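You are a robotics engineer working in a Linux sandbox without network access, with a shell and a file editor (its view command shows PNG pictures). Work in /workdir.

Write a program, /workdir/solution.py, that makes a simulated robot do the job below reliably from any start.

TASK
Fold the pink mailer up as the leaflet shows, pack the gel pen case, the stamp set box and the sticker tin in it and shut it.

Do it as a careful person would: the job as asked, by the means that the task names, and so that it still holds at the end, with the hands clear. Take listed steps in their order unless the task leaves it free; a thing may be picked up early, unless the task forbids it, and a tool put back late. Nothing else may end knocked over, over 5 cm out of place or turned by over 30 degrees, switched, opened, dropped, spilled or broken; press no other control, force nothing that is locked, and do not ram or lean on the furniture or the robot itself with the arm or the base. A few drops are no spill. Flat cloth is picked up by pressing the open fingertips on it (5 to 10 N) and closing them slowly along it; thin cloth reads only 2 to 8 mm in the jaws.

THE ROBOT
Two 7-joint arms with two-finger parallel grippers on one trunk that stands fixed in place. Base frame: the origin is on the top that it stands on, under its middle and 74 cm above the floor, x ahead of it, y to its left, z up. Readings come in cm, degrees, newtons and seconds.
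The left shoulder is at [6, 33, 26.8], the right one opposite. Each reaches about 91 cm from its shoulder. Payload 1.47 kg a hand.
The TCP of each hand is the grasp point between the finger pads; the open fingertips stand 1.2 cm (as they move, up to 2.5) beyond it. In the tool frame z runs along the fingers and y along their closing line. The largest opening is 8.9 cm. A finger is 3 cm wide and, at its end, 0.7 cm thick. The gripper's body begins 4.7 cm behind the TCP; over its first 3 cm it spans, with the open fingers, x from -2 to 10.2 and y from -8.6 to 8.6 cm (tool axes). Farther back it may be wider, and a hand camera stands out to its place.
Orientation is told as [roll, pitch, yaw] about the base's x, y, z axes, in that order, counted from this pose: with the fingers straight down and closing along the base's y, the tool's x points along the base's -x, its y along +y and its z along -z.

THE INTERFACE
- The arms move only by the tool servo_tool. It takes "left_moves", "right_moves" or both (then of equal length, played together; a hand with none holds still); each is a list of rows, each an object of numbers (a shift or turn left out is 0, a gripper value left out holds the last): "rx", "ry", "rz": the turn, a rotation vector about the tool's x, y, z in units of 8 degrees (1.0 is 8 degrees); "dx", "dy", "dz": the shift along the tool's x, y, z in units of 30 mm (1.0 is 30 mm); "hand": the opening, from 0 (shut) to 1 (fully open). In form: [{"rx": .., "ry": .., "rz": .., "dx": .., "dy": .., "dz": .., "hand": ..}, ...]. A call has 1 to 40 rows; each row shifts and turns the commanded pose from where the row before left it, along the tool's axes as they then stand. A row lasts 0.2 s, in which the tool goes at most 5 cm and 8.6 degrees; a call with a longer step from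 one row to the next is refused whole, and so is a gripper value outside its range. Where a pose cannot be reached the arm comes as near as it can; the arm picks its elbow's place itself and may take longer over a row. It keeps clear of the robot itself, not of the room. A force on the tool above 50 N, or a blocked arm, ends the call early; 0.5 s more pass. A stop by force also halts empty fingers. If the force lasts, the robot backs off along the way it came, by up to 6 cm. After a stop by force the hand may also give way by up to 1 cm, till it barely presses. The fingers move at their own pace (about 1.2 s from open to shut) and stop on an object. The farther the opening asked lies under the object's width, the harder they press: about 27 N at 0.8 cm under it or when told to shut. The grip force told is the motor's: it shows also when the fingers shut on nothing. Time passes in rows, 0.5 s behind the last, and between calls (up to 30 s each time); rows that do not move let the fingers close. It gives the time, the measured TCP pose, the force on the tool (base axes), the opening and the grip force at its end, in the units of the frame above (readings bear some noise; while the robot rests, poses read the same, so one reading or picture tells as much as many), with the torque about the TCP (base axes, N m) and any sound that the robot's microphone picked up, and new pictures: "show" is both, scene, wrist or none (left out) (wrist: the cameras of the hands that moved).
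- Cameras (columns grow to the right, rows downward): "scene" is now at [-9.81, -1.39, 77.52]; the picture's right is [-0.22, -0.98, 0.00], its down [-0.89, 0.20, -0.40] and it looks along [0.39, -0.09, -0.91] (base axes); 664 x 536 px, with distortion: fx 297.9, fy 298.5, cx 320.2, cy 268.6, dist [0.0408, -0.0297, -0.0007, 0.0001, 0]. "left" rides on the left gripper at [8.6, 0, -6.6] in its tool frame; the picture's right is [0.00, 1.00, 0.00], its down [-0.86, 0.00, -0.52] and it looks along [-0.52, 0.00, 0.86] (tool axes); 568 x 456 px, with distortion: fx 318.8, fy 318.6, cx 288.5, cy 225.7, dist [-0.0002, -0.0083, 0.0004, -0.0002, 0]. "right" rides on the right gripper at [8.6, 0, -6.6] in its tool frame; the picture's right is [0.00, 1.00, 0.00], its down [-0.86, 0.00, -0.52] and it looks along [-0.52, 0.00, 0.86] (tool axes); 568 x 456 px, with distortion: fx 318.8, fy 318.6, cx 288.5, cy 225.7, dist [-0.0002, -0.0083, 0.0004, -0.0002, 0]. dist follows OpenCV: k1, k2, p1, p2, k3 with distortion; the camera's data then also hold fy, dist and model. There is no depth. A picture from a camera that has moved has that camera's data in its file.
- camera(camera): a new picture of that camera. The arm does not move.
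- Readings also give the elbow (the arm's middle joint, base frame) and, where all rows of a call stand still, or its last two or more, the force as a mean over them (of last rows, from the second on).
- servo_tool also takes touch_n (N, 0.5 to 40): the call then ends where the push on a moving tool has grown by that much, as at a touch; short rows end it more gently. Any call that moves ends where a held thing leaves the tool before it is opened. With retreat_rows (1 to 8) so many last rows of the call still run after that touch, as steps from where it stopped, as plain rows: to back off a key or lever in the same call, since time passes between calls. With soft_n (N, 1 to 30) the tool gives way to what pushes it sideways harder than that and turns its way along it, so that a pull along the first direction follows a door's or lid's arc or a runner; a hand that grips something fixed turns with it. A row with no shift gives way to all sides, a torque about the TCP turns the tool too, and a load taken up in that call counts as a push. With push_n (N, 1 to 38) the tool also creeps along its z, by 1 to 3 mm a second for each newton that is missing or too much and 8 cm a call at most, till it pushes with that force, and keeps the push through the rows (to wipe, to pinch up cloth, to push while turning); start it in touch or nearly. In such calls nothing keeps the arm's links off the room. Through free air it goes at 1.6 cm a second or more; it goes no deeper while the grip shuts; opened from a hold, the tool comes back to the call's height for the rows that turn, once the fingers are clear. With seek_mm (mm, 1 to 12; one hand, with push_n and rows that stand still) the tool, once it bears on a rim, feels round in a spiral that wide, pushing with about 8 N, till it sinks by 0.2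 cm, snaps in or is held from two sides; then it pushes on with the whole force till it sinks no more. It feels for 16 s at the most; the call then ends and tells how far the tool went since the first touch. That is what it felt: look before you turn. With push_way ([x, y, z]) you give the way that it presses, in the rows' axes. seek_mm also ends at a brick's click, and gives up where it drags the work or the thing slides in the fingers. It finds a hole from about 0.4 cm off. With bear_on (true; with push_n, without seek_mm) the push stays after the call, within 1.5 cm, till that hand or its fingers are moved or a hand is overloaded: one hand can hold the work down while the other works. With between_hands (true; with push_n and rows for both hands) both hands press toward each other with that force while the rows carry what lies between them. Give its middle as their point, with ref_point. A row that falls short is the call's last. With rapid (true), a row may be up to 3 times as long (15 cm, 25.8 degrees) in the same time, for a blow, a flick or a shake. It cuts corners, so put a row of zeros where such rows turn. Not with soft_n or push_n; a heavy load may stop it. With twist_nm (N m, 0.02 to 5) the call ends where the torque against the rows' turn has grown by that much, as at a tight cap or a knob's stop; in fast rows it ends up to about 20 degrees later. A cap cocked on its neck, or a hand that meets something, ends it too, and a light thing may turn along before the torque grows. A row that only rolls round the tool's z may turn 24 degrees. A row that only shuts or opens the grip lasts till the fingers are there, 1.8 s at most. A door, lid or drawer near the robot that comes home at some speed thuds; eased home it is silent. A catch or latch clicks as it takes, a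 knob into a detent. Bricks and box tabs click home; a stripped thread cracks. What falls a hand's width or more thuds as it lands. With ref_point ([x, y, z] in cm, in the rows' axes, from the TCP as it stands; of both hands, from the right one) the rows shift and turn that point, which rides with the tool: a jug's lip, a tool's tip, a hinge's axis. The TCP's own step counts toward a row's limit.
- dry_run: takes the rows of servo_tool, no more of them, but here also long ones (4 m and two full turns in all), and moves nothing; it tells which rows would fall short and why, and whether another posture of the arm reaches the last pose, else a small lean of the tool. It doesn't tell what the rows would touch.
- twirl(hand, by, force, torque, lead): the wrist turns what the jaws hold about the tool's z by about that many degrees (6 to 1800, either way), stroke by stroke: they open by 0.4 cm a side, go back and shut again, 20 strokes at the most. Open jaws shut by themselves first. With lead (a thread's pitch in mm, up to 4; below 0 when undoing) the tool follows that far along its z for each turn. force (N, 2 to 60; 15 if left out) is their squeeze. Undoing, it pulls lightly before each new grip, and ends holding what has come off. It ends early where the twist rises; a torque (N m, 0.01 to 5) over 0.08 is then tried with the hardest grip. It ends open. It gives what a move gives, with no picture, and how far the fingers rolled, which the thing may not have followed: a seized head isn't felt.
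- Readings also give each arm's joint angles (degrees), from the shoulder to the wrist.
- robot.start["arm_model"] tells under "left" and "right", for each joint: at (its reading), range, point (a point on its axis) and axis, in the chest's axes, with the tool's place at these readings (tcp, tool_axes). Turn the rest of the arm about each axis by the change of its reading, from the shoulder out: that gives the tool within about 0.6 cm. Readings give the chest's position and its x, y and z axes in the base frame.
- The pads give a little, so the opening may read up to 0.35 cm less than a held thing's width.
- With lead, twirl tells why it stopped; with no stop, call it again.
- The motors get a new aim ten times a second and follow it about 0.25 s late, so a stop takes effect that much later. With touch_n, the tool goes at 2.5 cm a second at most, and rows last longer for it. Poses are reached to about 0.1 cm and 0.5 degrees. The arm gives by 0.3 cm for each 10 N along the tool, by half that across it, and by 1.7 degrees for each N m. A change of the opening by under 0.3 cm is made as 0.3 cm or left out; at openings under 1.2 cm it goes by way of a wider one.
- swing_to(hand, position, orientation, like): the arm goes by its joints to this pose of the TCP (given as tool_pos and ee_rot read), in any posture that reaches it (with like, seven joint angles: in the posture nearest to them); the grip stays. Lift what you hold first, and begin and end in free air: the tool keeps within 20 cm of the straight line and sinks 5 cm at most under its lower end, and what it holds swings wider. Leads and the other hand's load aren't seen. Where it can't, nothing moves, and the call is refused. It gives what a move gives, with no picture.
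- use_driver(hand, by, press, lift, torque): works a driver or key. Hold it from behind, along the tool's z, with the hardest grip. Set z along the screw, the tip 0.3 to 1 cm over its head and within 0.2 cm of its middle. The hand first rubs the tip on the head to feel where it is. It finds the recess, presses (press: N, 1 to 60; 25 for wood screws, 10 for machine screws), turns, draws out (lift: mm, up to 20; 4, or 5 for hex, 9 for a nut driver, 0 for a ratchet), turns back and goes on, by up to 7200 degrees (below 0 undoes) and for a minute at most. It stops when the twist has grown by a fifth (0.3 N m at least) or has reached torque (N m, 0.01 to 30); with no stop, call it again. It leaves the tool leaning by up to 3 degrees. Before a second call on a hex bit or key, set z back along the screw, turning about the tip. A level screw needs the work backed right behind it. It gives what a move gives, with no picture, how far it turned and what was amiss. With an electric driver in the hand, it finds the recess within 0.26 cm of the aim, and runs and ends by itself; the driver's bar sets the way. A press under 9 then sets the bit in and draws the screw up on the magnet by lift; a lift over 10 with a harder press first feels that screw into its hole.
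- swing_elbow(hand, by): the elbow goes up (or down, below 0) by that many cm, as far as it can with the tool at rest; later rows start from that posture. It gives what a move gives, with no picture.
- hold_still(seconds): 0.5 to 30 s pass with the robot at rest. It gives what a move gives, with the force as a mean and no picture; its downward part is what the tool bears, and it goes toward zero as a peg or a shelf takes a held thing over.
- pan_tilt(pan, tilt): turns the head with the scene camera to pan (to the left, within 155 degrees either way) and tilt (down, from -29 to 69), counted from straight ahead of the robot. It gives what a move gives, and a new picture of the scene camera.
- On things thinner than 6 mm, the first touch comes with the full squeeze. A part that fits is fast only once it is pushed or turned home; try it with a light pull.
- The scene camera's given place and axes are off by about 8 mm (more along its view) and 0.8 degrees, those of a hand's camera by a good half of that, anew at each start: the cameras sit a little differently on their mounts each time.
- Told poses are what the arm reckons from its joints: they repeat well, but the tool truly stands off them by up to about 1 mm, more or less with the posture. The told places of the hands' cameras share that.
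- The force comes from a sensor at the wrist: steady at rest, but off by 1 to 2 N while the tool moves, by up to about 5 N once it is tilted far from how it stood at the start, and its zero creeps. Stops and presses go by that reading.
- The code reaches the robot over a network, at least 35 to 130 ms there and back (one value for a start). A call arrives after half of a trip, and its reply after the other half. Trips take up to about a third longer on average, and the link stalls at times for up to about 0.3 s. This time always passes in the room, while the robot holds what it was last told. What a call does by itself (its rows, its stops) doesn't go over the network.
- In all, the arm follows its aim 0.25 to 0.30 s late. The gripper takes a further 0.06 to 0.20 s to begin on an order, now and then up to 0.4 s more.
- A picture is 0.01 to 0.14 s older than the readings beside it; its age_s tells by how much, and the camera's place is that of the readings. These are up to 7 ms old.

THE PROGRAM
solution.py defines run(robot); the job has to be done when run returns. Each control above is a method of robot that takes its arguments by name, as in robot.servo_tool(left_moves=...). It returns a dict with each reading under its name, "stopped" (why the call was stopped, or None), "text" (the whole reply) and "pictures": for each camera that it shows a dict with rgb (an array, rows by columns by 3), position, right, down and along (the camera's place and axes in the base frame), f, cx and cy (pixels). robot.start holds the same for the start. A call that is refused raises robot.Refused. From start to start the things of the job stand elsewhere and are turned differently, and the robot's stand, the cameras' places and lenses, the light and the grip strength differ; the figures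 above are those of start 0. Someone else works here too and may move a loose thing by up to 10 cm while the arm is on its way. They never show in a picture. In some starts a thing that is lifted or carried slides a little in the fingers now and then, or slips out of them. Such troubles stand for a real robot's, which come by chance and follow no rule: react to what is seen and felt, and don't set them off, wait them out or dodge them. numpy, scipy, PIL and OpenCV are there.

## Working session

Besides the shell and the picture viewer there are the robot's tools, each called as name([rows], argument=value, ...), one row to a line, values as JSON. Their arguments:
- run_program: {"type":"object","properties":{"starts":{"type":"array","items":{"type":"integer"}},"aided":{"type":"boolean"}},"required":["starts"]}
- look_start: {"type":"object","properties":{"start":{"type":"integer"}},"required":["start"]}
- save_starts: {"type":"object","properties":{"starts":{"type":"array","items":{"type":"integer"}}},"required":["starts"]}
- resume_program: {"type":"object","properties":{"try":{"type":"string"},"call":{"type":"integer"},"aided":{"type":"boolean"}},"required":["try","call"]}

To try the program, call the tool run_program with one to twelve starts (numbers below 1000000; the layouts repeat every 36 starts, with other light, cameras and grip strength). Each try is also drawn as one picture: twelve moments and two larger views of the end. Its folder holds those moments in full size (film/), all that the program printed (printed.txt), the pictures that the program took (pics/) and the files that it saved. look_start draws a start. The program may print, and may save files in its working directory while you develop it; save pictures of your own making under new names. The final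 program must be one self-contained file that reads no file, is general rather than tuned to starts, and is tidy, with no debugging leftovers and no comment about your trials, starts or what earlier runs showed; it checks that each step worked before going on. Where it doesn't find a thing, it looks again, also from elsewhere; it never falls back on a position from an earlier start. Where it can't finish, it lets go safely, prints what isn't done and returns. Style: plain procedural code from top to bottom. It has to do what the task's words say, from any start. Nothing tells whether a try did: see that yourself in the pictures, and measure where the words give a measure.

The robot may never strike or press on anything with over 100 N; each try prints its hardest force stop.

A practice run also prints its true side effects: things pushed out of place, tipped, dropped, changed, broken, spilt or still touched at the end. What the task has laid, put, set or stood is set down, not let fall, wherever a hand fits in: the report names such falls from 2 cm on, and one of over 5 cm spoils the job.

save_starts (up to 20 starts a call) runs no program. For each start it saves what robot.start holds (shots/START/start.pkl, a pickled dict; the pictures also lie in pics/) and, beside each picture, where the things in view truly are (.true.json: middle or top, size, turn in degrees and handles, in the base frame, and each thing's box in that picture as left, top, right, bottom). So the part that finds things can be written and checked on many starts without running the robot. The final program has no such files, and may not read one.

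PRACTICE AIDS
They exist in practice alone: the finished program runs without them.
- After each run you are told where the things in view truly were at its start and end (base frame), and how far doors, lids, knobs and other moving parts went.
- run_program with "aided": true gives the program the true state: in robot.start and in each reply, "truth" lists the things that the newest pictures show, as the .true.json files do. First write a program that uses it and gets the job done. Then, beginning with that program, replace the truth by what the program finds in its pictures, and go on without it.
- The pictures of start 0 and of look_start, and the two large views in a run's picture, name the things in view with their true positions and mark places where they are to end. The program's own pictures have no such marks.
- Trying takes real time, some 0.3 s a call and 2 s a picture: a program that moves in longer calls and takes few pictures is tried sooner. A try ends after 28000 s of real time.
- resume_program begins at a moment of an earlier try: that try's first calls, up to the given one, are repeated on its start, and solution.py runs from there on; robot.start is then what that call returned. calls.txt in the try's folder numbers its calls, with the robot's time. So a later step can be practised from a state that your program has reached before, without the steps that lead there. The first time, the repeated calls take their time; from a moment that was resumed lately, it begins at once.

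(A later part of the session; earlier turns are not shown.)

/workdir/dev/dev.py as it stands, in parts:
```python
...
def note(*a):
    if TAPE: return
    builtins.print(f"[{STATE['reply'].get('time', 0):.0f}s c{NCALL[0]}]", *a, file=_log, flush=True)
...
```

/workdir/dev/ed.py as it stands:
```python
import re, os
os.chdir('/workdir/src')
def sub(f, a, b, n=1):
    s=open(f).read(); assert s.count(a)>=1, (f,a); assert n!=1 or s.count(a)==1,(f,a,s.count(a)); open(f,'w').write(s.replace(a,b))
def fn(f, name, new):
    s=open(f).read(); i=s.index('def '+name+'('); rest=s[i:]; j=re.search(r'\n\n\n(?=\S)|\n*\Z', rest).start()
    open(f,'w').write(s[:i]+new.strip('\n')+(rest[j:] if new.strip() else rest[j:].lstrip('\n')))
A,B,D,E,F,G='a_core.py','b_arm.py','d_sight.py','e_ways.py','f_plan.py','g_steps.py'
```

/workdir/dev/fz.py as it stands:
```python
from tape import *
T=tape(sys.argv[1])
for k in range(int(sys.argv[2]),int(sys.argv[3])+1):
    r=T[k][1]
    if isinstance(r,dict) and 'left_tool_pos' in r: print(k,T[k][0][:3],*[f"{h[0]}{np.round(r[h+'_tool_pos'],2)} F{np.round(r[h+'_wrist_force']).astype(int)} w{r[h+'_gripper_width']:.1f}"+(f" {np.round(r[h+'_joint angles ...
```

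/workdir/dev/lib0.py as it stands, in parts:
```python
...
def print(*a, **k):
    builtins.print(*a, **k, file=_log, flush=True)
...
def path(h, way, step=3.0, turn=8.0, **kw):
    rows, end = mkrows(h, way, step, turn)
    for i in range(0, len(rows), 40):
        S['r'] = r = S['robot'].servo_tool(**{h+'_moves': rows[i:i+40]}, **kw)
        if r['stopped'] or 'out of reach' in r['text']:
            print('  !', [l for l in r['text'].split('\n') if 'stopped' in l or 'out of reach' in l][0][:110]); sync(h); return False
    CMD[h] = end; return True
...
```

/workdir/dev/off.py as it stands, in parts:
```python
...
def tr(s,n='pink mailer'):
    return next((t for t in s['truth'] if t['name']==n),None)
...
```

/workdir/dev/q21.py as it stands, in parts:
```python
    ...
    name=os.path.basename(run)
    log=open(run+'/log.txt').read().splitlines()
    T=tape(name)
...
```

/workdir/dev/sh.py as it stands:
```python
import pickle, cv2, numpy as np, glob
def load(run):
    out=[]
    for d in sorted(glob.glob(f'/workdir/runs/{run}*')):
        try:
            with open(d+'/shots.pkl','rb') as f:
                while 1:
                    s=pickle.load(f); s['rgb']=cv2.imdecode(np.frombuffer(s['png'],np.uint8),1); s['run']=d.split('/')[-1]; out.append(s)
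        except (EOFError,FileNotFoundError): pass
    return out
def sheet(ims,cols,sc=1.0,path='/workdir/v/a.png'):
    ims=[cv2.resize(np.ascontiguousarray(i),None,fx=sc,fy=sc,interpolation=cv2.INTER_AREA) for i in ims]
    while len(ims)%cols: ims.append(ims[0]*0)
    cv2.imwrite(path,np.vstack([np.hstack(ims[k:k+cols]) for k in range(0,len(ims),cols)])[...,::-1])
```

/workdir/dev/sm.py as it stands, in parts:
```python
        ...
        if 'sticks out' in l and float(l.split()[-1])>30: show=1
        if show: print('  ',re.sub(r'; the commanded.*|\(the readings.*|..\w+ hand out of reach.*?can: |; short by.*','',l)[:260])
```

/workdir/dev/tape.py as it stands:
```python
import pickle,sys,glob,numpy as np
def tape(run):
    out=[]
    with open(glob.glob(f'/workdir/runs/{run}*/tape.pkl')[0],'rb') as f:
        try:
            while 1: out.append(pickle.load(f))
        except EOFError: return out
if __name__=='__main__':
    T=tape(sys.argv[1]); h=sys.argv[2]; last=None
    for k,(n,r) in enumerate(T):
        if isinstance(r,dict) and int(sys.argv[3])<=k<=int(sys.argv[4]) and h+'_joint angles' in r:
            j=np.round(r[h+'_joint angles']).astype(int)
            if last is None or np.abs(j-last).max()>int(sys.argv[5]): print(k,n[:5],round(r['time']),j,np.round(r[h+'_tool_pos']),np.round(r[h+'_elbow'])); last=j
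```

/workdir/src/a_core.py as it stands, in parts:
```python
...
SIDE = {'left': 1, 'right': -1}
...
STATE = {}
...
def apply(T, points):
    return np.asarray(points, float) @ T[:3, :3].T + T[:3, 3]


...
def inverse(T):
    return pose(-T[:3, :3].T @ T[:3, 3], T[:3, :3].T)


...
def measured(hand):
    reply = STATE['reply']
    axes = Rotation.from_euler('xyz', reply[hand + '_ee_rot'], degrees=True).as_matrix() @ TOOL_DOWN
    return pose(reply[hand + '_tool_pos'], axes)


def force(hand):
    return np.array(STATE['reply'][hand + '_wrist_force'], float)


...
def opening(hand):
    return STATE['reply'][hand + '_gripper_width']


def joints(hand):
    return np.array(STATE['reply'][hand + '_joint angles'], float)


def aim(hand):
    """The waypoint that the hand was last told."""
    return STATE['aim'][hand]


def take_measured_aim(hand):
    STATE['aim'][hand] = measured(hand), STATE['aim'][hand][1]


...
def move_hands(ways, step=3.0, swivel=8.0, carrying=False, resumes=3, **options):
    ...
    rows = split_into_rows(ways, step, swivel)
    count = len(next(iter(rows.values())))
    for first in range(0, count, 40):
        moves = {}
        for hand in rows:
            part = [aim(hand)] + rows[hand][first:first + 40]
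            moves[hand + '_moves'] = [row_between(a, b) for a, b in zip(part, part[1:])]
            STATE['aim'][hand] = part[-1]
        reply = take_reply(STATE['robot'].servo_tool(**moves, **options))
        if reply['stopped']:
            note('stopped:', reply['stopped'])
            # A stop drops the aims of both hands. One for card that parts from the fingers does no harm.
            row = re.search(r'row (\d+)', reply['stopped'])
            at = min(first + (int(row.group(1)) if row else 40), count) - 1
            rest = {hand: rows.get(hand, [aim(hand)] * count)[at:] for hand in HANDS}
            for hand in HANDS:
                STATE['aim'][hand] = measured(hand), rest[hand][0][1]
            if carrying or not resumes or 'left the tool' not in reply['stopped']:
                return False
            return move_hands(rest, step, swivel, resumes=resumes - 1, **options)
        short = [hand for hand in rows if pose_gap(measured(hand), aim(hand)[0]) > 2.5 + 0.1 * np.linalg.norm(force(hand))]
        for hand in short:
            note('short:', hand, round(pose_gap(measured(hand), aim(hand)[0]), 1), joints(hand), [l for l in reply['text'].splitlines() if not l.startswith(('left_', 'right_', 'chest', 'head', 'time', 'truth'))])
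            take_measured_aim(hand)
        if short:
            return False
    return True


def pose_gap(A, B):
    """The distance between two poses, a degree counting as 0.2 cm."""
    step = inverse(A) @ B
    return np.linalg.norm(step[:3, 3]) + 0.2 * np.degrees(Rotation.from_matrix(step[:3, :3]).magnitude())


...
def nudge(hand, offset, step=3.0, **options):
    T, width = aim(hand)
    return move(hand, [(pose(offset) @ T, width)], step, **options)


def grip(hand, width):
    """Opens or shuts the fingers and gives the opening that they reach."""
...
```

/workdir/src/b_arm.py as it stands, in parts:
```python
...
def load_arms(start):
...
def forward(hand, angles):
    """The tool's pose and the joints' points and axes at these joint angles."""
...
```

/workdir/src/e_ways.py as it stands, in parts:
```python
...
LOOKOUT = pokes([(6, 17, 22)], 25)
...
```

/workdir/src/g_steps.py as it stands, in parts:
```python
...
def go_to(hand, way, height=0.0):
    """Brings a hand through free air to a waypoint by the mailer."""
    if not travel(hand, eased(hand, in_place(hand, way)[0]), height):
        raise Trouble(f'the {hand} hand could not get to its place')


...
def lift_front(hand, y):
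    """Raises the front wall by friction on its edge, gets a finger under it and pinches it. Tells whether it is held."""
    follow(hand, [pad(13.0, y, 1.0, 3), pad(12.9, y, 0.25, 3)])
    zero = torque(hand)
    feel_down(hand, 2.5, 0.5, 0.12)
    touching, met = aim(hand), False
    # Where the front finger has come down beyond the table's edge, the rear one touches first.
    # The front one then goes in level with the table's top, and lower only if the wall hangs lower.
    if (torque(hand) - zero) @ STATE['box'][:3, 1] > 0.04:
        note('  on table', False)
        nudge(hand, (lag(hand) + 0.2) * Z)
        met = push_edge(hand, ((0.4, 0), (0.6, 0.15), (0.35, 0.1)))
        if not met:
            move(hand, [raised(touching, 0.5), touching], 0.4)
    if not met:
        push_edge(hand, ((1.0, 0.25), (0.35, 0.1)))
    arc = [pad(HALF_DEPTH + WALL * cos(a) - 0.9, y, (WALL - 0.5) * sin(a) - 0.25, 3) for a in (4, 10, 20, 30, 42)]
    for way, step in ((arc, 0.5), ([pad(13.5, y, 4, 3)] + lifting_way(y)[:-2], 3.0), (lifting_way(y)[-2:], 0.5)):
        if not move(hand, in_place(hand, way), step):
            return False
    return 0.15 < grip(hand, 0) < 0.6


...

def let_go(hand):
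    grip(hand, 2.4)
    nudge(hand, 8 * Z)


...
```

View /workdir/v/a.png

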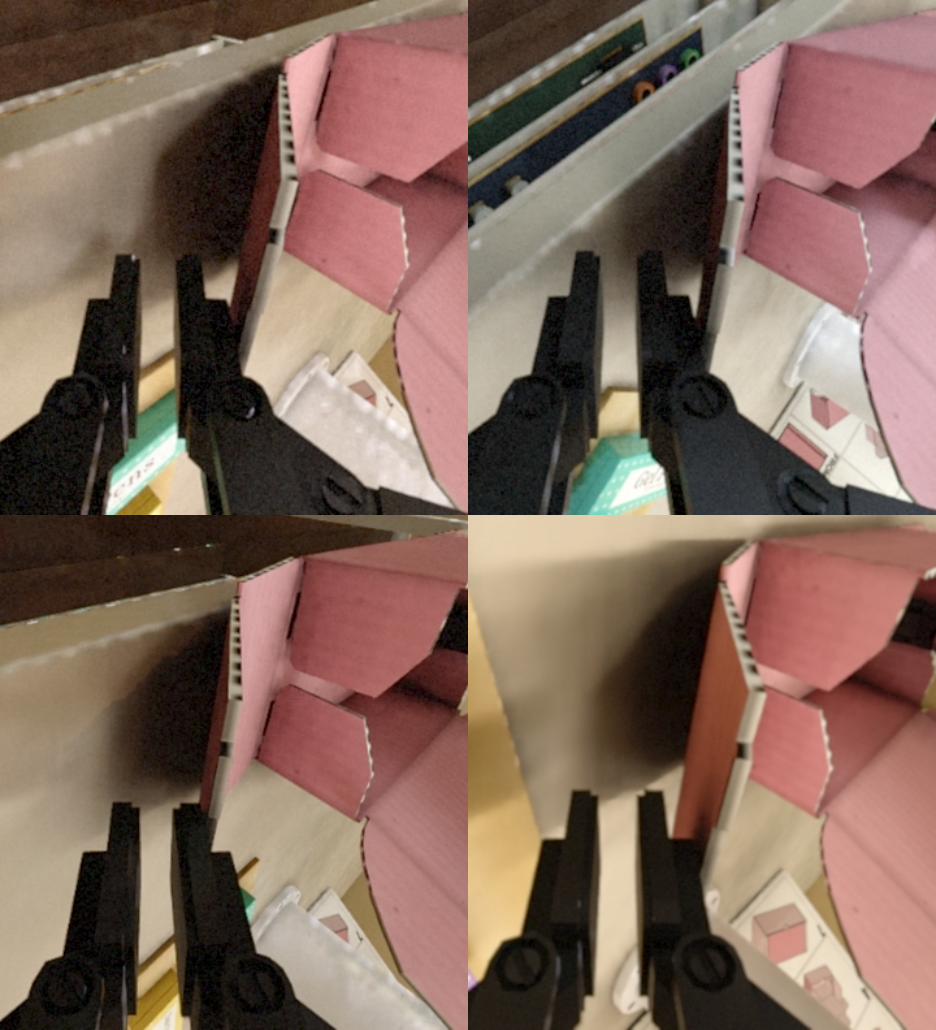

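```bash
cd /workdir/dev; cat > q23.py <<'EOF'
from off import *
import pickle,os
from tape import tape
for run in sys.argv[1:]:
    T=tape(run)
    for s in load(run):
        if s['tag'].startswith('roll_side'):
            h=s['hand']; B=s['box']; m=tr(s); r=T[s['call']-1][1]; STATE['reply']=r
            M=np.array([1,SIDE[h],1])
            P=inverse(B)@measured(h)
            names={t['name'][12:]:np.round(apply(inverse(B),t['centre'])*M,1) for t in s['truth'] if t['name'].startswith('pink mailer ')}
            o='right' if h=='left' else 'left'
            print(run,h[0],'tool',np.round(P[:3,3]*M,1),'box',m and np.round(apply(inverse(B),m['centre'])*M,1),m and m['tilt'],*[names.get(f'{o} {n}') for n in ('outer wall','wall top','inner wall')],round(s['folds'].get(h+' outer')))
EOF
python3 q23.py 113_start532 113_start521 113_start534 113_start533 113_start536 113_start520; python3 fz.py 113_start521 165 188 | cut -c1-120
```

```text
166 ser l[50.47 -2.85 10.77] F[0 0 1] w0.0 r[ 38.33 -38.01   2.91] F[-1  0  3] w0.3
167 ser l[50.48 -2.89 10.8 ] F[0 0 1] w0.0 r[ 38.19 -38.39   4.3 ] F[0 0 0] w0.3
168 ser l[49.41 -7.05  2.57] F[0 0 1] w0.0 r[ 38.18 -38.36   4.28] F[0 0 1] w0.3
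169 ser l[49.38 -7.07  2.56] F[1 1 0] w0.0 r[ 38.36 -37.94   2.95] F[-1  0  3] w0.3
170 ser l[49.18 -7.38  4.65] F[0 1 0] w1.0 r[ 38.38 -37.95   2.95] F[-1  0  3] w0.3
172 ser l[ 46.21 -15.63  10.25] F[1 1 1] w5.0 r[ 38.38 -37.96   2.95] F[1 0 3] w0.3
173 ser l[ 44.7  -21.43   2.44] F[ -2 -11   9] w5.1 r[ 38.52 -37.83   3.02] F[2 4 4] w0.3
174 ser l[ 44.7  -21.31   2.46] F[-4 -8 11] w5.1 r[ 38.52 -37.82   3.01] F[1 4 5] w0.3
175 ser l[ 44.7  -21.31   2.45] F[-4 -7 13] w5.1 r[ 38.52 -37.83   3.01] F[3 4 4] w0.3
176 ser l[ 44.59 -21.38   2.46] F[-1 -4  0] w5.1 r[ 38.49 -37.87   3.01] F[1 3 5] w0.3
177 ser l[ 44.94 -20.16   9.33] F[0 0 1] w3.0 r[ 38.34 -37.96   2.93] F[0 0 1] w0.3
178 ser l[ 45.03 -20.52  11.42] F[0 0 1] w2.9 r[ 38.36 -38.03   2.94] F[0 1 3] w0.3
179 ser l[ 44.75 -21.49   3.93] F[-3 -1  7] w2.6 r[ 38.38 -38.04   2.91] F[0 0 3] w0.3
180 ser l[ 44.94 -21.05   3.98] F[-3 -3  8] w1.8 r[ 38.4  -38.02   2.93] F[1 1 3] w0.3
181 ser l[ 44.94 -21.05   3.98] F[-3 -3  8] w1.8 r[ 38.4  -38.03   2.93] F[1 1 3] w0.3
182 ser l[ 44.95 -21.05   3.98] F[-5  0 12] w1.8 r[ 38.4  -38.03   2.93] F[2 0 2] w0.3
183 ser l[ 44.98 -21.03   3.97] F[0 0 0] w3.0 r[ 38.36 -38.08   2.93] F[ 0 -1  3] w0.3
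184 ser l[ 45.12 -20.65  11.47] F[0 0 0] w3.0 r[ 38.36 -38.07   2.93] F[-1 -1  4] w0.3
185 ser l[ 44.92 -21.13   3.44] F[0 0 1] w2.2 r[ 38.35 -38.04   2.91] F[-1  0  3] w0.3
186 ser l[ 45.01 -20.68   3.37] F[-1 -2  0] w1.0 r[ 38.39 -38.02   2.91] F[1 1 2] w0.3
187 ser l[ 45.06 -20.64   3.36] F[-2 -2  1] w1.0 r[ 38.41 -38.02   2.91] F[2 1 2] w0.3
188 ser l[ 45.08 -20.65   3.35] F[-4  2  5] w1.0 r[ 38.4  -38.03   2.91] F[2 1 2] w0.3Traceback (most recent call last):
  File "/workdir/dev/q23.py", line 11, in <module>
    names={t['name'][12:]:np.round(apply(inverse(B),t['centre'])*M,1) for t in s['truth'] if t['name'].startswith('pink mailer ')}
                                                    ~^^^^^^^^^^
KeyError: 'centre'
```

```bash
cd /workdir/dev; sed -i "s/if t\['name'\].startswith('pink mailer ')}/if t['name'].startswith('pink mailer ') and 'centre' in t}/" q23.py; python3 q23.py 113_start532 113_start521 113_start534 113_start533 113_start536 113_start520
```

```text
113_start532 l tool [ 0.4 23.   4.8] box [ 0.  -0.3  0.2] 0 [ 0.3 12.5  1.3] [ 0.4 16.1  2.4] [ 0.5 19.1  4.4] 16
113_start521 l tool [ 0.3 23.   4.6] box [-0.2 -0.2  0.3] 1 [-0.2 12.6  1.4] [-0.2 16.1  2.5] [-0.1 19.1  4.5] 17
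113_start521 r tool [ 0.6 22.9  6.5] box [-0.2 -0.   0.3] 1 [-0.1 12.6  1.8] [ 0.  16.   3.3] [ 0.  18.7  5.6] 24
113_start534 l tool [ 0.6 23.   6.7] box [-0.2 -1.   0.2] 0 [-0.  11.8  1. ] [ 0.1 15.4  1.9] [ 0.  18.2  4.1] 14
113_start534 r tool [ 0.6 22.8  6.5] box [-0.1 -0.2  0.3] 1 [ 0.1 12.5  1.8] [ 0.1 15.8  3.4] [ 0.2 18.7  5.6] 23
113_start533 l tool [ 0.6 22.9  6.7] box [ 0.2 -0.1  0.2] 0 [ 0.5 12.5  1.7] [ 0.6 15.8  3.3] [ 0.7 18.6  5.6] 24
113_start533 r tool [ 0.7 22.9  6.6] box [-0.  -0.3  0.3] 1 [ 0.  12.4  1.8] [ 0.  15.8  3.4] [ 0.1 18.6  5.6] 23
113_start536 l tool [ 0.5 23.   6.7] box [ 0.2 -0.5  0.3] 1 [ 1.  12.2  1.7] [ 1.2 15.6  3.2] [ 1.4 18.4  5.5] 22
113_start536 r tool [ 0.5 22.8  6.6] box [-0.  -0.1  0.3] 1 [ 0.1 12.6  1.8] [ 0.1 15.9  3.3] [ 0.1 18.7  5.7] 23
113_start520 l tool [ 0.7 22.9  6.7] box [ 0.1 -0.2  0.2] 1 [ 0.5 12.4  1.7] [ 0.5 15.7  3.2] [ 0.6 18.6  5.5] 23
113_start520 r tool [ 0.6 22.8  6.6] box [-0.  -0.2  0.2] 0 [ 0.  12.5  1.7] [ 0.  15.8  3.3] [ 0.  18.5  5.6] 25
```

```bash
cd /workdir/dev; cat > q24.py <<'EOF'
from tape import *
import os,re
for run in sorted(glob.glob('../runs/11[013]_*')):
    name=os.path.basename(run); T=tape(name); log=open(run+'/log.txt').read()
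    for k,(n,r) in enumerate(T):
        if isinstance(r,dict) and n=='servo_tool':
            for l in r['text'].splitlines():
                if 'out of reach' in l: print(name[-3:],k,'NOTED' if f'c{k}] short' in log else '',l[:5],l[l.index('can:')+4:][:230])
EOF
python3 q24.py; python3 fz.py 113_start532 126 141 left | cut -c1-100; python3 - <<'EOF'
from tape import *
T=tape('113_start532')
for k in range(126,142):
    r=T[k][1]
    if isinstance(r,dict): print(k,[l for l in r['text'].splitlines() if not l.startswith(('left_','right_','chest','head','time','truth','left joints allow','right joints allow'))][:3])
EOF
```

```text
469 193 NOTED left   row 4 (row 4: joint 1 at its end (1 is at the shoulder); short by 2.5 cm and 0.0 degrees)
469 194 NOTED left   row 1 (row 1: joint 1 at its end (1 is at the shoulder); short by 0.8 cm and 0.0 degrees)
470 78 NOTED left   row 3 (row 3: joint 6, 7 at its end (1 is at the shoulder); short by 3.1 cm and 0.0 degrees)
471 36 NOTED left   row 3 (row 3: the arm is stretched; short by 0.7 cm and 1.0 degrees)
471 56 NOTED left   row 3 (row 3: the arm is stretched; short by 0.7 cm and 1.0 degrees)
471 76 NOTED left   row 3 (row 3: the arm is stretched; short by 1.0 cm and 1.0 degrees)
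471 96 NOTED left   row 3 (row 3: the arm is stretched; short by 1.0 cm and 1.0 degrees)
471 116 NOTED left   row 3 (row 3: the arm is stretched; short by 0.8 cm and 1.0 degrees)
471 136 NOTED left   row 3 (row 3: the arm is stretched; short by 0.8 cm and 1.0 degrees)
479 272  left   row 3 (row 3: the arm would meet the robot's body; short by 0.5 cm and 0.0 degrees)
487 131 NOTED left   row 2 (row 2: the arm is stretched; short by 0.9 cm and 0.0 degrees)
491 98  left   row 3 (row 3: joint 6, 7 at its end (1 is at the shoulder); short by 1.9 cm and 0.0 degrees)
491 99 NOTED left   row 1 (row 1: joint 6, 7 at its end (1 is at the shoulder); short by 3.1 cm and 0.0 degrees)
498 114 NOTED left   row 3 (row 3: the arm is stretched; short by 4.1 cm and 0.0 degrees)
511 24 NOTED left   row 9 (row 9: the arm would meet the other arm; short by 1.0 cm and 8.0 degrees)
511 339  right  row 3 (row 3: the arm is stretched; short by 1.7 cm and 0.0 degrees)
515 96 NOTED left   row 4 (row 4: joint 6, 7 at its end (1 is at the shoulder); short by 4.0 cm and 0.0 degrees)
515 120 NOTED left   row 4 (row 4: joint 6, 7 at its end (1 is at the shoulder); short by 4.1 cm and 0.0 degrees)
520 312 NOTED right  row 2 (row 2: the arm is stretched; short by 1.3 cm and 0.0 degrees)
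521 134  left   row 3 (row 3: the arm is stretched; short by 1.8 cm and 0.0 degrees)
532 16 NOTED left   row 13 (row 13: the arm would meet the other arm; short by 1.0 cm and 8.0 degrees)
532 114  left   row 3 (row 3: the arm is stretched; short by 1.8 cm and 0.0 degrees)
533 91 NOTED left   row 1 (row 1: the arm is stretched; short by 2.7 cm and 0.0 degrees)
126 ser l[ 49.43 -26.29  11.49] F[0 0 0] w3.0 [ 45  71  14  28   5  79 135] r[ 41.84 -39.8    3.21] 
127 ser l[ 49.92 -13.25  22.29] F[0 0 0] w0.0 [ 5 29 44 95  0 48 36] r[ 41.71 -39.8    3.22] F[1 0 3
129 ser l[ 33.29 -23.78  11.21] F[ 4 -1  2] w0.0 [  0  53  65 118  27   7  18] r[ 41.65 -39.62   3.4
130 hol l[ 33.19 -23.78  11.17] F[ 3 -1  2] w0.0 [  0  53  65 118  27   7  18] r[ 41.65 -39.62   3.3
131 ser l[ 46.09 -12.73  14.65] F[0 1 0] w0.0 [-22  47  69 121  17  12   8] r[ 41.65 -39.72   3.27] 
132 ser l[ 46.16 -12.72  14.64] F[0 1 0] w0.0 [-22  47  69 121  17  12   8] r[ 41.66 -39.72   3.27] 
133 ser l[ 46.15 -12.72  14.64] F[0 0 0] w0.0 [-22  47  69 121  17  12   8] r[ 41.66 -39.72   3.27] 
134 ser l[ 46.15 -12.71  14.65] F[0 0 0] w0.0 [-22  47  69 121  17  12   8] r[ 41.67 -39.71   3.14] 
135 ser l[ 46.15 -12.72  14.65] F[0 1 0] w0.0 [-22  47  69 121  17  12   8] r[ 41.71 -39.68   2.99] 
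136 ser l[ 46.15 -12.72  14.64] F[0 1 0] w0.0 [-22  47  69 121  17  12   8] r[ 41.69 -39.71   2.93] 
137 ser l[ 46.15 -12.72  14.65] F[0 0 0] w0.0 [-22  47  69 121  17  12   8] r[ 41.69 -39.71   2.9 ] 
138 ser l[ 46.16 -12.71  14.64] F[0 1 0] w0.0 [-22  47  69 121  17  12   8] r[ 41.68 -39.75   2.9 ] 
139 ser l[ 50.08 -12.91  22.38] F[0 0 0] w0.0 [ 4 29 44 95  0 48 37] r[ 41.66 -39.74   2.9 ] F[0 0 4
141 ser l[45.23 -2.72 10.93] F[0 1 0] w0.0 [-30  33  65 129  26  22   0] r[ 41.67 -39.74   2.9 ] F[-
126 []
127 []
128 ['taken']
129 []
130 []
131 []
132 []
133 []
134 []
135 []
136 []
137 []
138 []
139 []
140 ['taken']
141 []
```

```bash
cd /workdir/dev; cat > /tmp/e5.py <<'EOF'
exec(open('/workdir/dev/ed.py').read())
sub(A,'''        short = [hand for hand in rows if pose_gap(measured(hand), aim(hand)[0]) > 2.5 + 0.1 * np.linalg.norm(force(hand))]
        for hand in short:
            note('short:', hand, round(pose_gap(measured(hand), aim(hand)[0]), 1), joints(hand), [l for l in reply['text'].splitlines() if not l.startswith(('left_', 'right_', 'chest', 'head', 'time', 'truth'))])
            take_measured_aim(hand)
        if short:
            return False
''','''        astray = any(pose_gap(measured(hand), aim(hand)[0]) > 2.5 + 0.1 * np.linalg.norm(force(hand)) for hand in rows)
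        if astray or 'out of reach' in reply['text']:
            for hand in rows:
                note('short:', hand, round(pose_gap(measured(hand), aim(hand)[0]), 1), joints(hand), [l[l.index('can:'):] for l in reply['text'].splitlines() if 'out of reach' in l])
                take_measured_aim(hand)
            return False
''')
sub(G,"((0.4, 0), (0.6, 0.15), (0.35, 0.1))","((1.0, 0), (0.35, 0))")
sub(G,'''def let_go(hand):
    grip(hand, 2.4)
''','''def let_go(hand):
    grip(hand, max(opening(hand), 2.4))
''')
sub(G,'''            let_go(hand)
        go_to(hand, LOOKOUT)
''','''            let_go(hand)
            nudge(hand, max(19 - measured(hand)[2, 3], 0) * Z)
        go_to(hand, LOOKOUT)
''')
EOF
python3 /tmp/e5.py; cat > q25.py <<'EOF'
from rp import *
from tape import tape
run=sys.argv[1]; T=tape(run); STATE['reply']=T[0][1]; load_arms(T[0][1])
for k in range(int(sys.argv[2]),int(sys.argv[3])):
    r=T[k][1]
    if isinstance(r,dict) and 'left_elbow' in r and T[k][0]!='camera':
        _,p,_=forward('left',np.array(r['left_joint angles'])); print(k,T[k][0][:3],np.round(r['left_joint angles']).astype(int),'elbow',np.round(p[3]),'j5',np.round(p[4]),'j6',np.round(p[5]),'tool',np.round(r['left_tool_pos']),(r['stopped'] or '')[30:90])
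EOF
python3 q25.py 113_start515 76 162 | awk 'NR==1 || $0 ~ /blocked|limit/ || substr($0,8,40)!=last {print} {last=substr($0,8,40)}' | cut -c1-190
```

```text
76 ser [ 36 -42  -4 157  19  47  38] elbow [-7. 43. 52.] j5 [22. 23. 45.] j6 [22. 23. 45.] tool [31. 11. 24.] 
77 ser [ 36 -42  -4 157  19  47  38] elbow [-6. 43. 52.] j5 [22. 23. 45.] j6 [22. 23. 45.] tool [31. 11. 24.] 
80 ser [ 58 -15  29 177  26 -30  -1] elbow [ 2. 34. 56.] j5 [ 7. 17. 26.] j6 [ 7. 17. 26.] tool [18. -3. 15.] 
81 ser [ 57  35  25 167  22 -71  -8] elbow [15. 14. 48.] j5 [ 6. 17. 14.] j6 [ 6. 17. 14.] tool [18. -3.  3.] 
82 ser [ 58  37  24 167  22 -73  -8] elbow [16. 14. 47.] j5 [ 6. 17. 14.] j6 [ 6. 17. 14.] tool [18. -3.  3.] 
84 ser [ 58  37  24 167  22 -74  -8] elbow [16. 14. 47.] j5 [ 6. 17. 14.] j6 [ 6. 17. 14.] tool [18. -3.  3.] 
85 ser [ 58  37  24 167  22 -74  -8] elbow [15. 13. 47.] j5 [ 6. 17. 14.] j6 [ 6. 17. 14.] tool [18. -3.  3.] 
89 ser [ 174   72 -103  182  -50  -63   88] elbow [-21.  25.  37.] j5 [13. 22. 28.] j6 [13. 22. 28.] tool [14.  2. 12.] the arm was blocked (upper arm on something outside); the co
90 ser [ 119   49 -130  141 -119  -86  160] elbow [-0. 14. 49.] j5 [32. 28. 47.] j6 [32. 28. 47.] tool [28. 14. 26.] 
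91 ser [ 119   49 -130  141 -120  -86  160] elbow [-0. 14. 49.] j5 [32. 28. 48.] j6 [32. 28. 48.] tool [28. 14. 26.] 
95 ser [ 115   46 -119  136 -114  -81  164] elbow [ 2. 13. 49.] j5 [35. 24. 46.] j6 [35. 24. 46.] tool [31. 10. 24.] 
96 ser [ 114   44 -127  117 -121  -95  175] elbow [ 3. 15. 50.] j5 [36. 23. 58.] j6 [36. 23. 58.] tool [31. 11. 36.] 
97 swi [ 31 -42   0 132  18  72  43] elbow [-7. 41. 52.] j5 [22. 24. 60.] j6 [22. 24. 60.] tool [31. 10. 40.] 
98 ser [ 32 -41   1 156  23  48  35] elbow [-7. 41. 52.] j5 [22. 23. 45.] j6 [22. 23. 45.] tool [31. 10. 24.] 
100 ser [ 67 -13  22 176  31 -32  -5] elbow [ 3. 34. 56.] j5 [ 6. 17. 26.] j6 [ 6. 17. 26.] tool [18. -3. 15.] 
101 ser [ 65  33  17 168  20 -70  -3] elbow [13. 14. 49.] j5 [ 7. 17. 14.] j6 [ 7. 17. 14.] tool [18. -3.  3.] 
102 ser [ 66  35  17 167  20 -71  -3] elbow [13. 13. 48.] j5 [ 7. 17. 14.] j6 [ 7. 17. 14.] tool [18. -3.  3.] 
103 ser [ 65  35  17 167  20 -72  -3] elbow [13. 13. 48.] j5 [ 7. 17. 14.] j6 [ 7. 17. 14.] tool [18. -3.  3.] 
104 ser [ 66  35  17 167  20 -72  -3] elbow [13. 13. 48.] j5 [ 7. 17. 14.] j6 [ 7. 17. 14.] tool [18. -3.  3.] 
108 ser [ 66  36  17 167  20 -72  -3] elbow [13. 13. 48.] j5 [ 7. 17. 14.] j6 [ 7. 17. 14.] tool [18. -3.  3.] 
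109 ser [ 66  35  17 167  20 -72  -3] elbow [13. 13. 48.] j5 [ 7. 17. 14.] j6 [ 7. 17. 14.] tool [18. -3.  3.] 
110 ser [ 66  35  17 167  21 -72  -3] elbow [13. 13. 48.] j5 [ 7. 17. 14.] j6 [ 7. 17. 14.] tool [18. -3.  3.] 
111 ser [ 175   73 -104  182  -52  -64   90] elbow [-21.  25.  37.] j5 [13. 22. 28.] j6 [13. 22. 28.] tool [14.  2. 12.] the arm was blocked (upper arm on something outside); the co
112 ser [ 118   50 -130  141 -119  -87  159] elbow [ 0. 13. 48.] j5 [32. 28. 47.] j6 [32. 28. 47.] tool [28. 14. 26.] 
113 ser [ 118   50 -130  142 -119  -87  159] elbow [ 0. 13. 48.] j5 [32. 28. 47.] j6 [32. 28. 47.] tool [28. 14. 26.] 
119 ser [ 114   48 -119  136 -113  -82  163] elbow [ 2. 13. 48.] j5 [35. 24. 46.] j6 [35. 24. 46.] tool [31. 10. 24.] 
120 ser [ 113   44 -127  117 -121  -95  176] elbow [ 3. 15. 50.] j5 [36. 23. 58.] j6 [36. 23. 58.] tool [31. 10. 36.] 
121 swi [ 31 -41   0 131  18  73  44] elbow [-7. 41. 52.] j5 [22. 23. 60.] j6 [22. 23. 60.] tool [31. 10. 40.] 
122 ser [ 32 -41   1 156  23  48  36] elbow [-7. 41. 52.] j5 [22. 23. 45.] j6 [22. 23. 45.] tool [31. 10. 24.] 
125 ser [ 24 -46  -9 157  19  62  12] elbow [-10.  41.  51.] j5 [23. 30. 46.] j6 [23. 30. 46.] tool [31. 18. 24.] the arm was blocked (forearm on something outside); the comm
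126 ser [ 24 -47  -9 157  19  62  12] elbow [-10.  41.  51.] j5 [23. 30. 46.] j6 [23. 30. 46.] tool [31. 18. 24.] 
128 ser [ 68  -1 -65 161  83  53 -67] elbow [11. 33. 56.] j5 [30. 32. 26.] j6 [30. 32. 26.] tool [34. 16.  6.] the force on the tool passed its limit at 57 N (the readings
129 ser [ 67  -1 -65 161  82  53 -67] elbow [11. 33. 56.] j5 [30. 32. 27.] j6 [30. 32. 27.] tool [34. 17.  6.] 
130 ser [ 49 -30 -47 166  54  40 -36] elbow [ 1. 44. 54.] j5 [27. 33. 32.] j6 [27. 33. 32.] tool [34. 16. 14.] 
131 ser [ 24 -48  -8 158  19  62  13] elbow [-10.  41.  50.] j5 [23. 30. 46.] j6 [23. 30. 46.] tool [31. 18. 24.] 
132 ser [ 24 -47  -8 157  19  62  13] elbow [-10.  41.  50.] j5 [23. 30. 46.] j6 [23. 30. 46.] tool [31. 18. 24.] 
133 ser [ 24 -47  -9 157  19  62  13] elbow [-10.  41.  50.] j5 [23. 30. 46.] j6 [23. 30. 46.] tool [31. 18. 24.] 
134 ser [ 24 -47  -8 157  19  62  13] elbow [-10.  41.  50.] j5 [23. 30. 46.] j6 [23. 30. 46.] tool [31. 18. 24.] 
146 ser [ 19 -48  -4 158  23  64  10] elbow [-11.  39.  50.] j5 [22. 29. 46.] j6 [22. 29. 46.] tool [30. 18. 24.] the arm was blocked (forearm on something outside); the comm
147 ser [ 14 -49   0 158  26  66   8] elbow [-12.  38.  50.] j5 [22. 29. 46.] j6 [22. 29. 46.] tool [30. 18. 24.] the arm was blocked (forearm on something outside); the comm
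148 ser [ 14 -51   0 159  26  66   8] elbow [-13.  38.  49.] j5 [21. 29. 46.] j6 [21. 29. 46.] tool [29. 18. 24.] 
154 ser [ 14 -51   0 159  26  66   9] elbow [-13.  38.  49.] j5 [21. 29. 46.] j6 [21. 29. 46.] tool [29. 18. 24.] 
155 ser [ 14 -51   0 159  26  66   8] elbow [-13.  38.  49.] j5 [21. 29. 46.] j6 [21. 29. 46.] tool [29. 18. 24.] 
160 ser [  8 -52   5 159  30  69   5] elbow [-14.  35.  49.] j5 [21. 29. 46.] j6 [21. 29. 46.] tool [29. 18. 24.] the arm was blocked (forearm on something outside); the comm
161 ser [  5 -55   8 160  32  72   5] elbow [-15.  34.  48.] j5 [19. 28. 46.] j6 [19. 28. 46.] tool [28. 18. 24.] the arm was blocked (forearm on something outside); the comm
```

View /workdir/runs/113_start515/film.png

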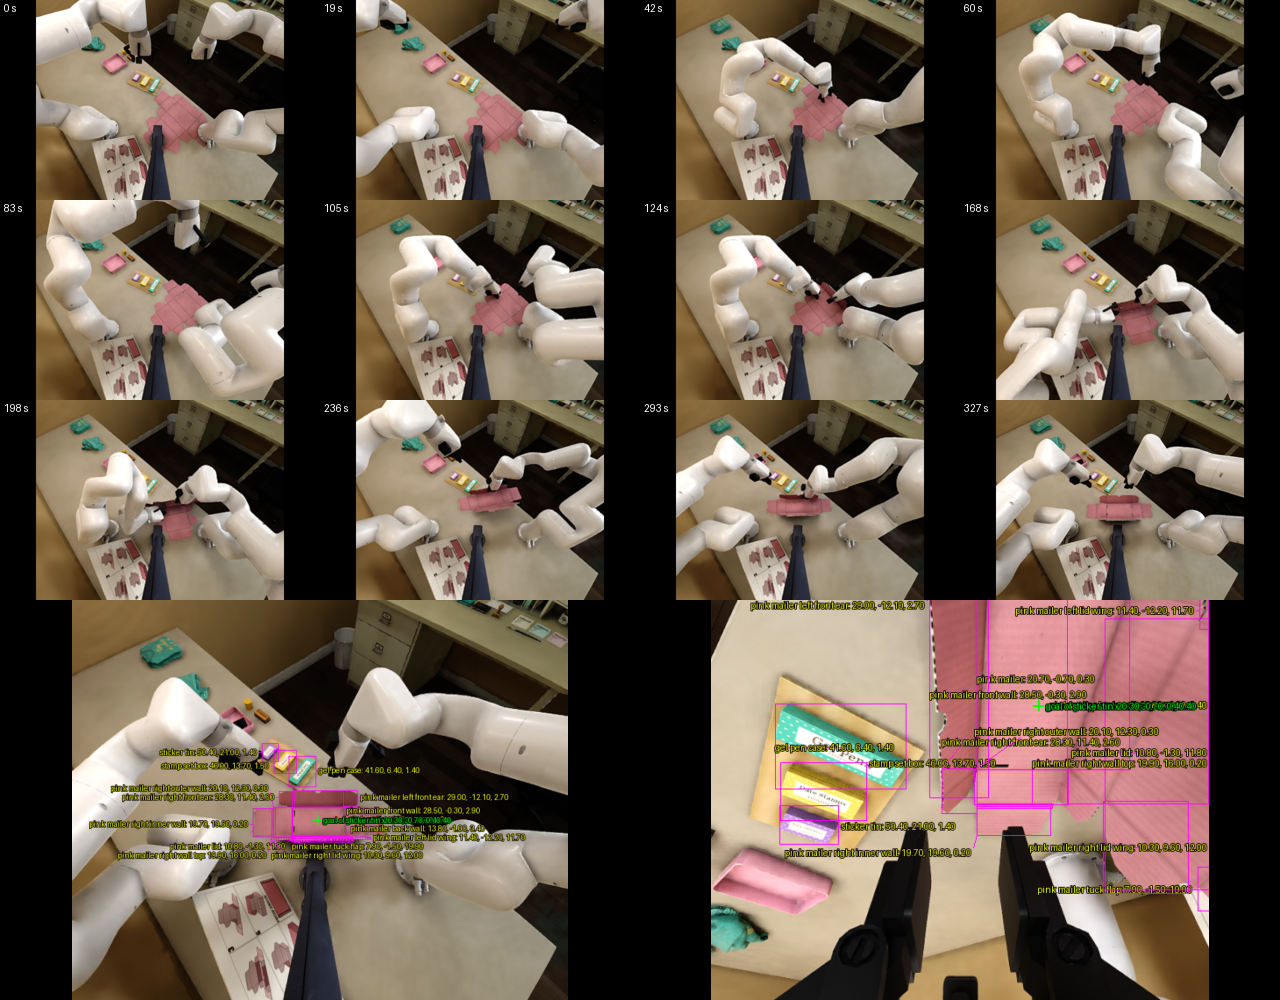

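```bash
cd /workdir; ls; ls src dev | head -100; wc -l src/*.py; cat dev/clean.py; cat dev/mk.py
```

```text
dev
old
pics
runs
shots
solution.py
src
src_bak_1010
src_bak_1135
start0
v
dev:
clean.py
dev.py
dev0.py
e1.py
e10.py
e11.py
e12.py
e13.py
e2.py
e3.py
e4.py
e5.py
e6.py
e7.py
e8.py
e9.py
ed.py
f1.py
f10.py
f11.py
f2.py
f3.py
f4.py
f5.py
f6.py
f7.py
f8.py
f9.py
fz.py
g1.py
g2.py
g3.py
g4.py
g5.py
g6.py
g7.py
geo.py
h1.py
ik1.py
keys.pkl
lay.py
lib0.py
log.txt
lw.sh
m046.pkl
maps.py
mk.py
mock.py
mont.py
off.py
ortho.py
p0.py
p1.py
p2.py
p3.py
q0.py
q1.py
q10.py
q11.py
q12.py
q13.py
q14.py
q15.py
q2.py
q20.py
q21.py
q22.py
q23.py
q24.py
q25.py
q3.py
q4.py
q5.py
q6.py
q7.py
q8.py
q9.py
r1.py
r10.py
r2.py
r3.py
r4.py
r5.py
r6.py
r7.py
r8.py
r9.py
rp.py
sh.py
sm.py
surveys.pkl
t.py
t1.py
t2.py
t3.py
tape.py
v1.py
w1.py
w2.py
  249 src/a_core.py
  182 src/b_arm.py
   49 src/c_blank.py
  253 src/d_sight.py
  143 src/e_ways.py
  218 src/f_plan.py
  853 src/g_steps.py
 1947 total
import glob, re
src = ''.join(open(f).read() for f in sorted(glob.glob('/workdir/src/*.py')))
lines = [l for l in src.split('\n') if not l.strip().startswith('note(') and not l.endswith('# dev')]
src = '\n'.join(lines).replace("except STATE['robot'].Refused as why:", "except STATE['robot'].Refused:").replace('except Trouble as why:', 'except Trouble:')
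src = re.sub(r'\n{4,}', '\n\n\n', src).rstrip('\n') + '\n'
assert 'note(' not in src and 'open(' not in src
compile(src, 'solution.py', 'exec'); open('/workdir/solution.py', 'w').write(src)
print(len(src.splitlines()), 'lines')
# mk.py [RUN:CALL] [watch=a,b] [old=f,g] [files] : joins src and dev helpers into solution.py
# old=f,g : keep the replayed run's own source, and take only these functions from src
import sys, glob, re
new = ''.join(open(f).read() for f in sorted(glob.glob('../src/*.py')))
src = new + open('dev.py').read()
for a in sys.argv[1:]:
    if a.startswith('watch='): src += f'WATCH = {tuple(a[6:].split(","))!r}\n'
    elif a.startswith('stop='): src += f'STOP = {a[5:]!r}\n'
    elif a.startswith('old='):
        tail = src[src.rindex('REPLAY = ('):]
        src = open(glob.glob(f'../runs/{run}*/solution.py')[0]).read() + tail
        for n in a[4:].split(','):
            r = new[new.index(f'def {n}('):]; src += '\n' + r[:re.search(r'\n\n\n(?=\S)|\n*\Z', r).start()] + f'\nif {n!r} in TRACED: _traced({n!r})\n'
    elif ':' in a: run = a.split(':')[0]; src += f'REPLAY = ({run!r}, {a.split(":")[1]})\n'
    else: src += open(a).read()
open('../solution.py', 'w').write(src); compile(src, 'solution.py', 'exec')
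```

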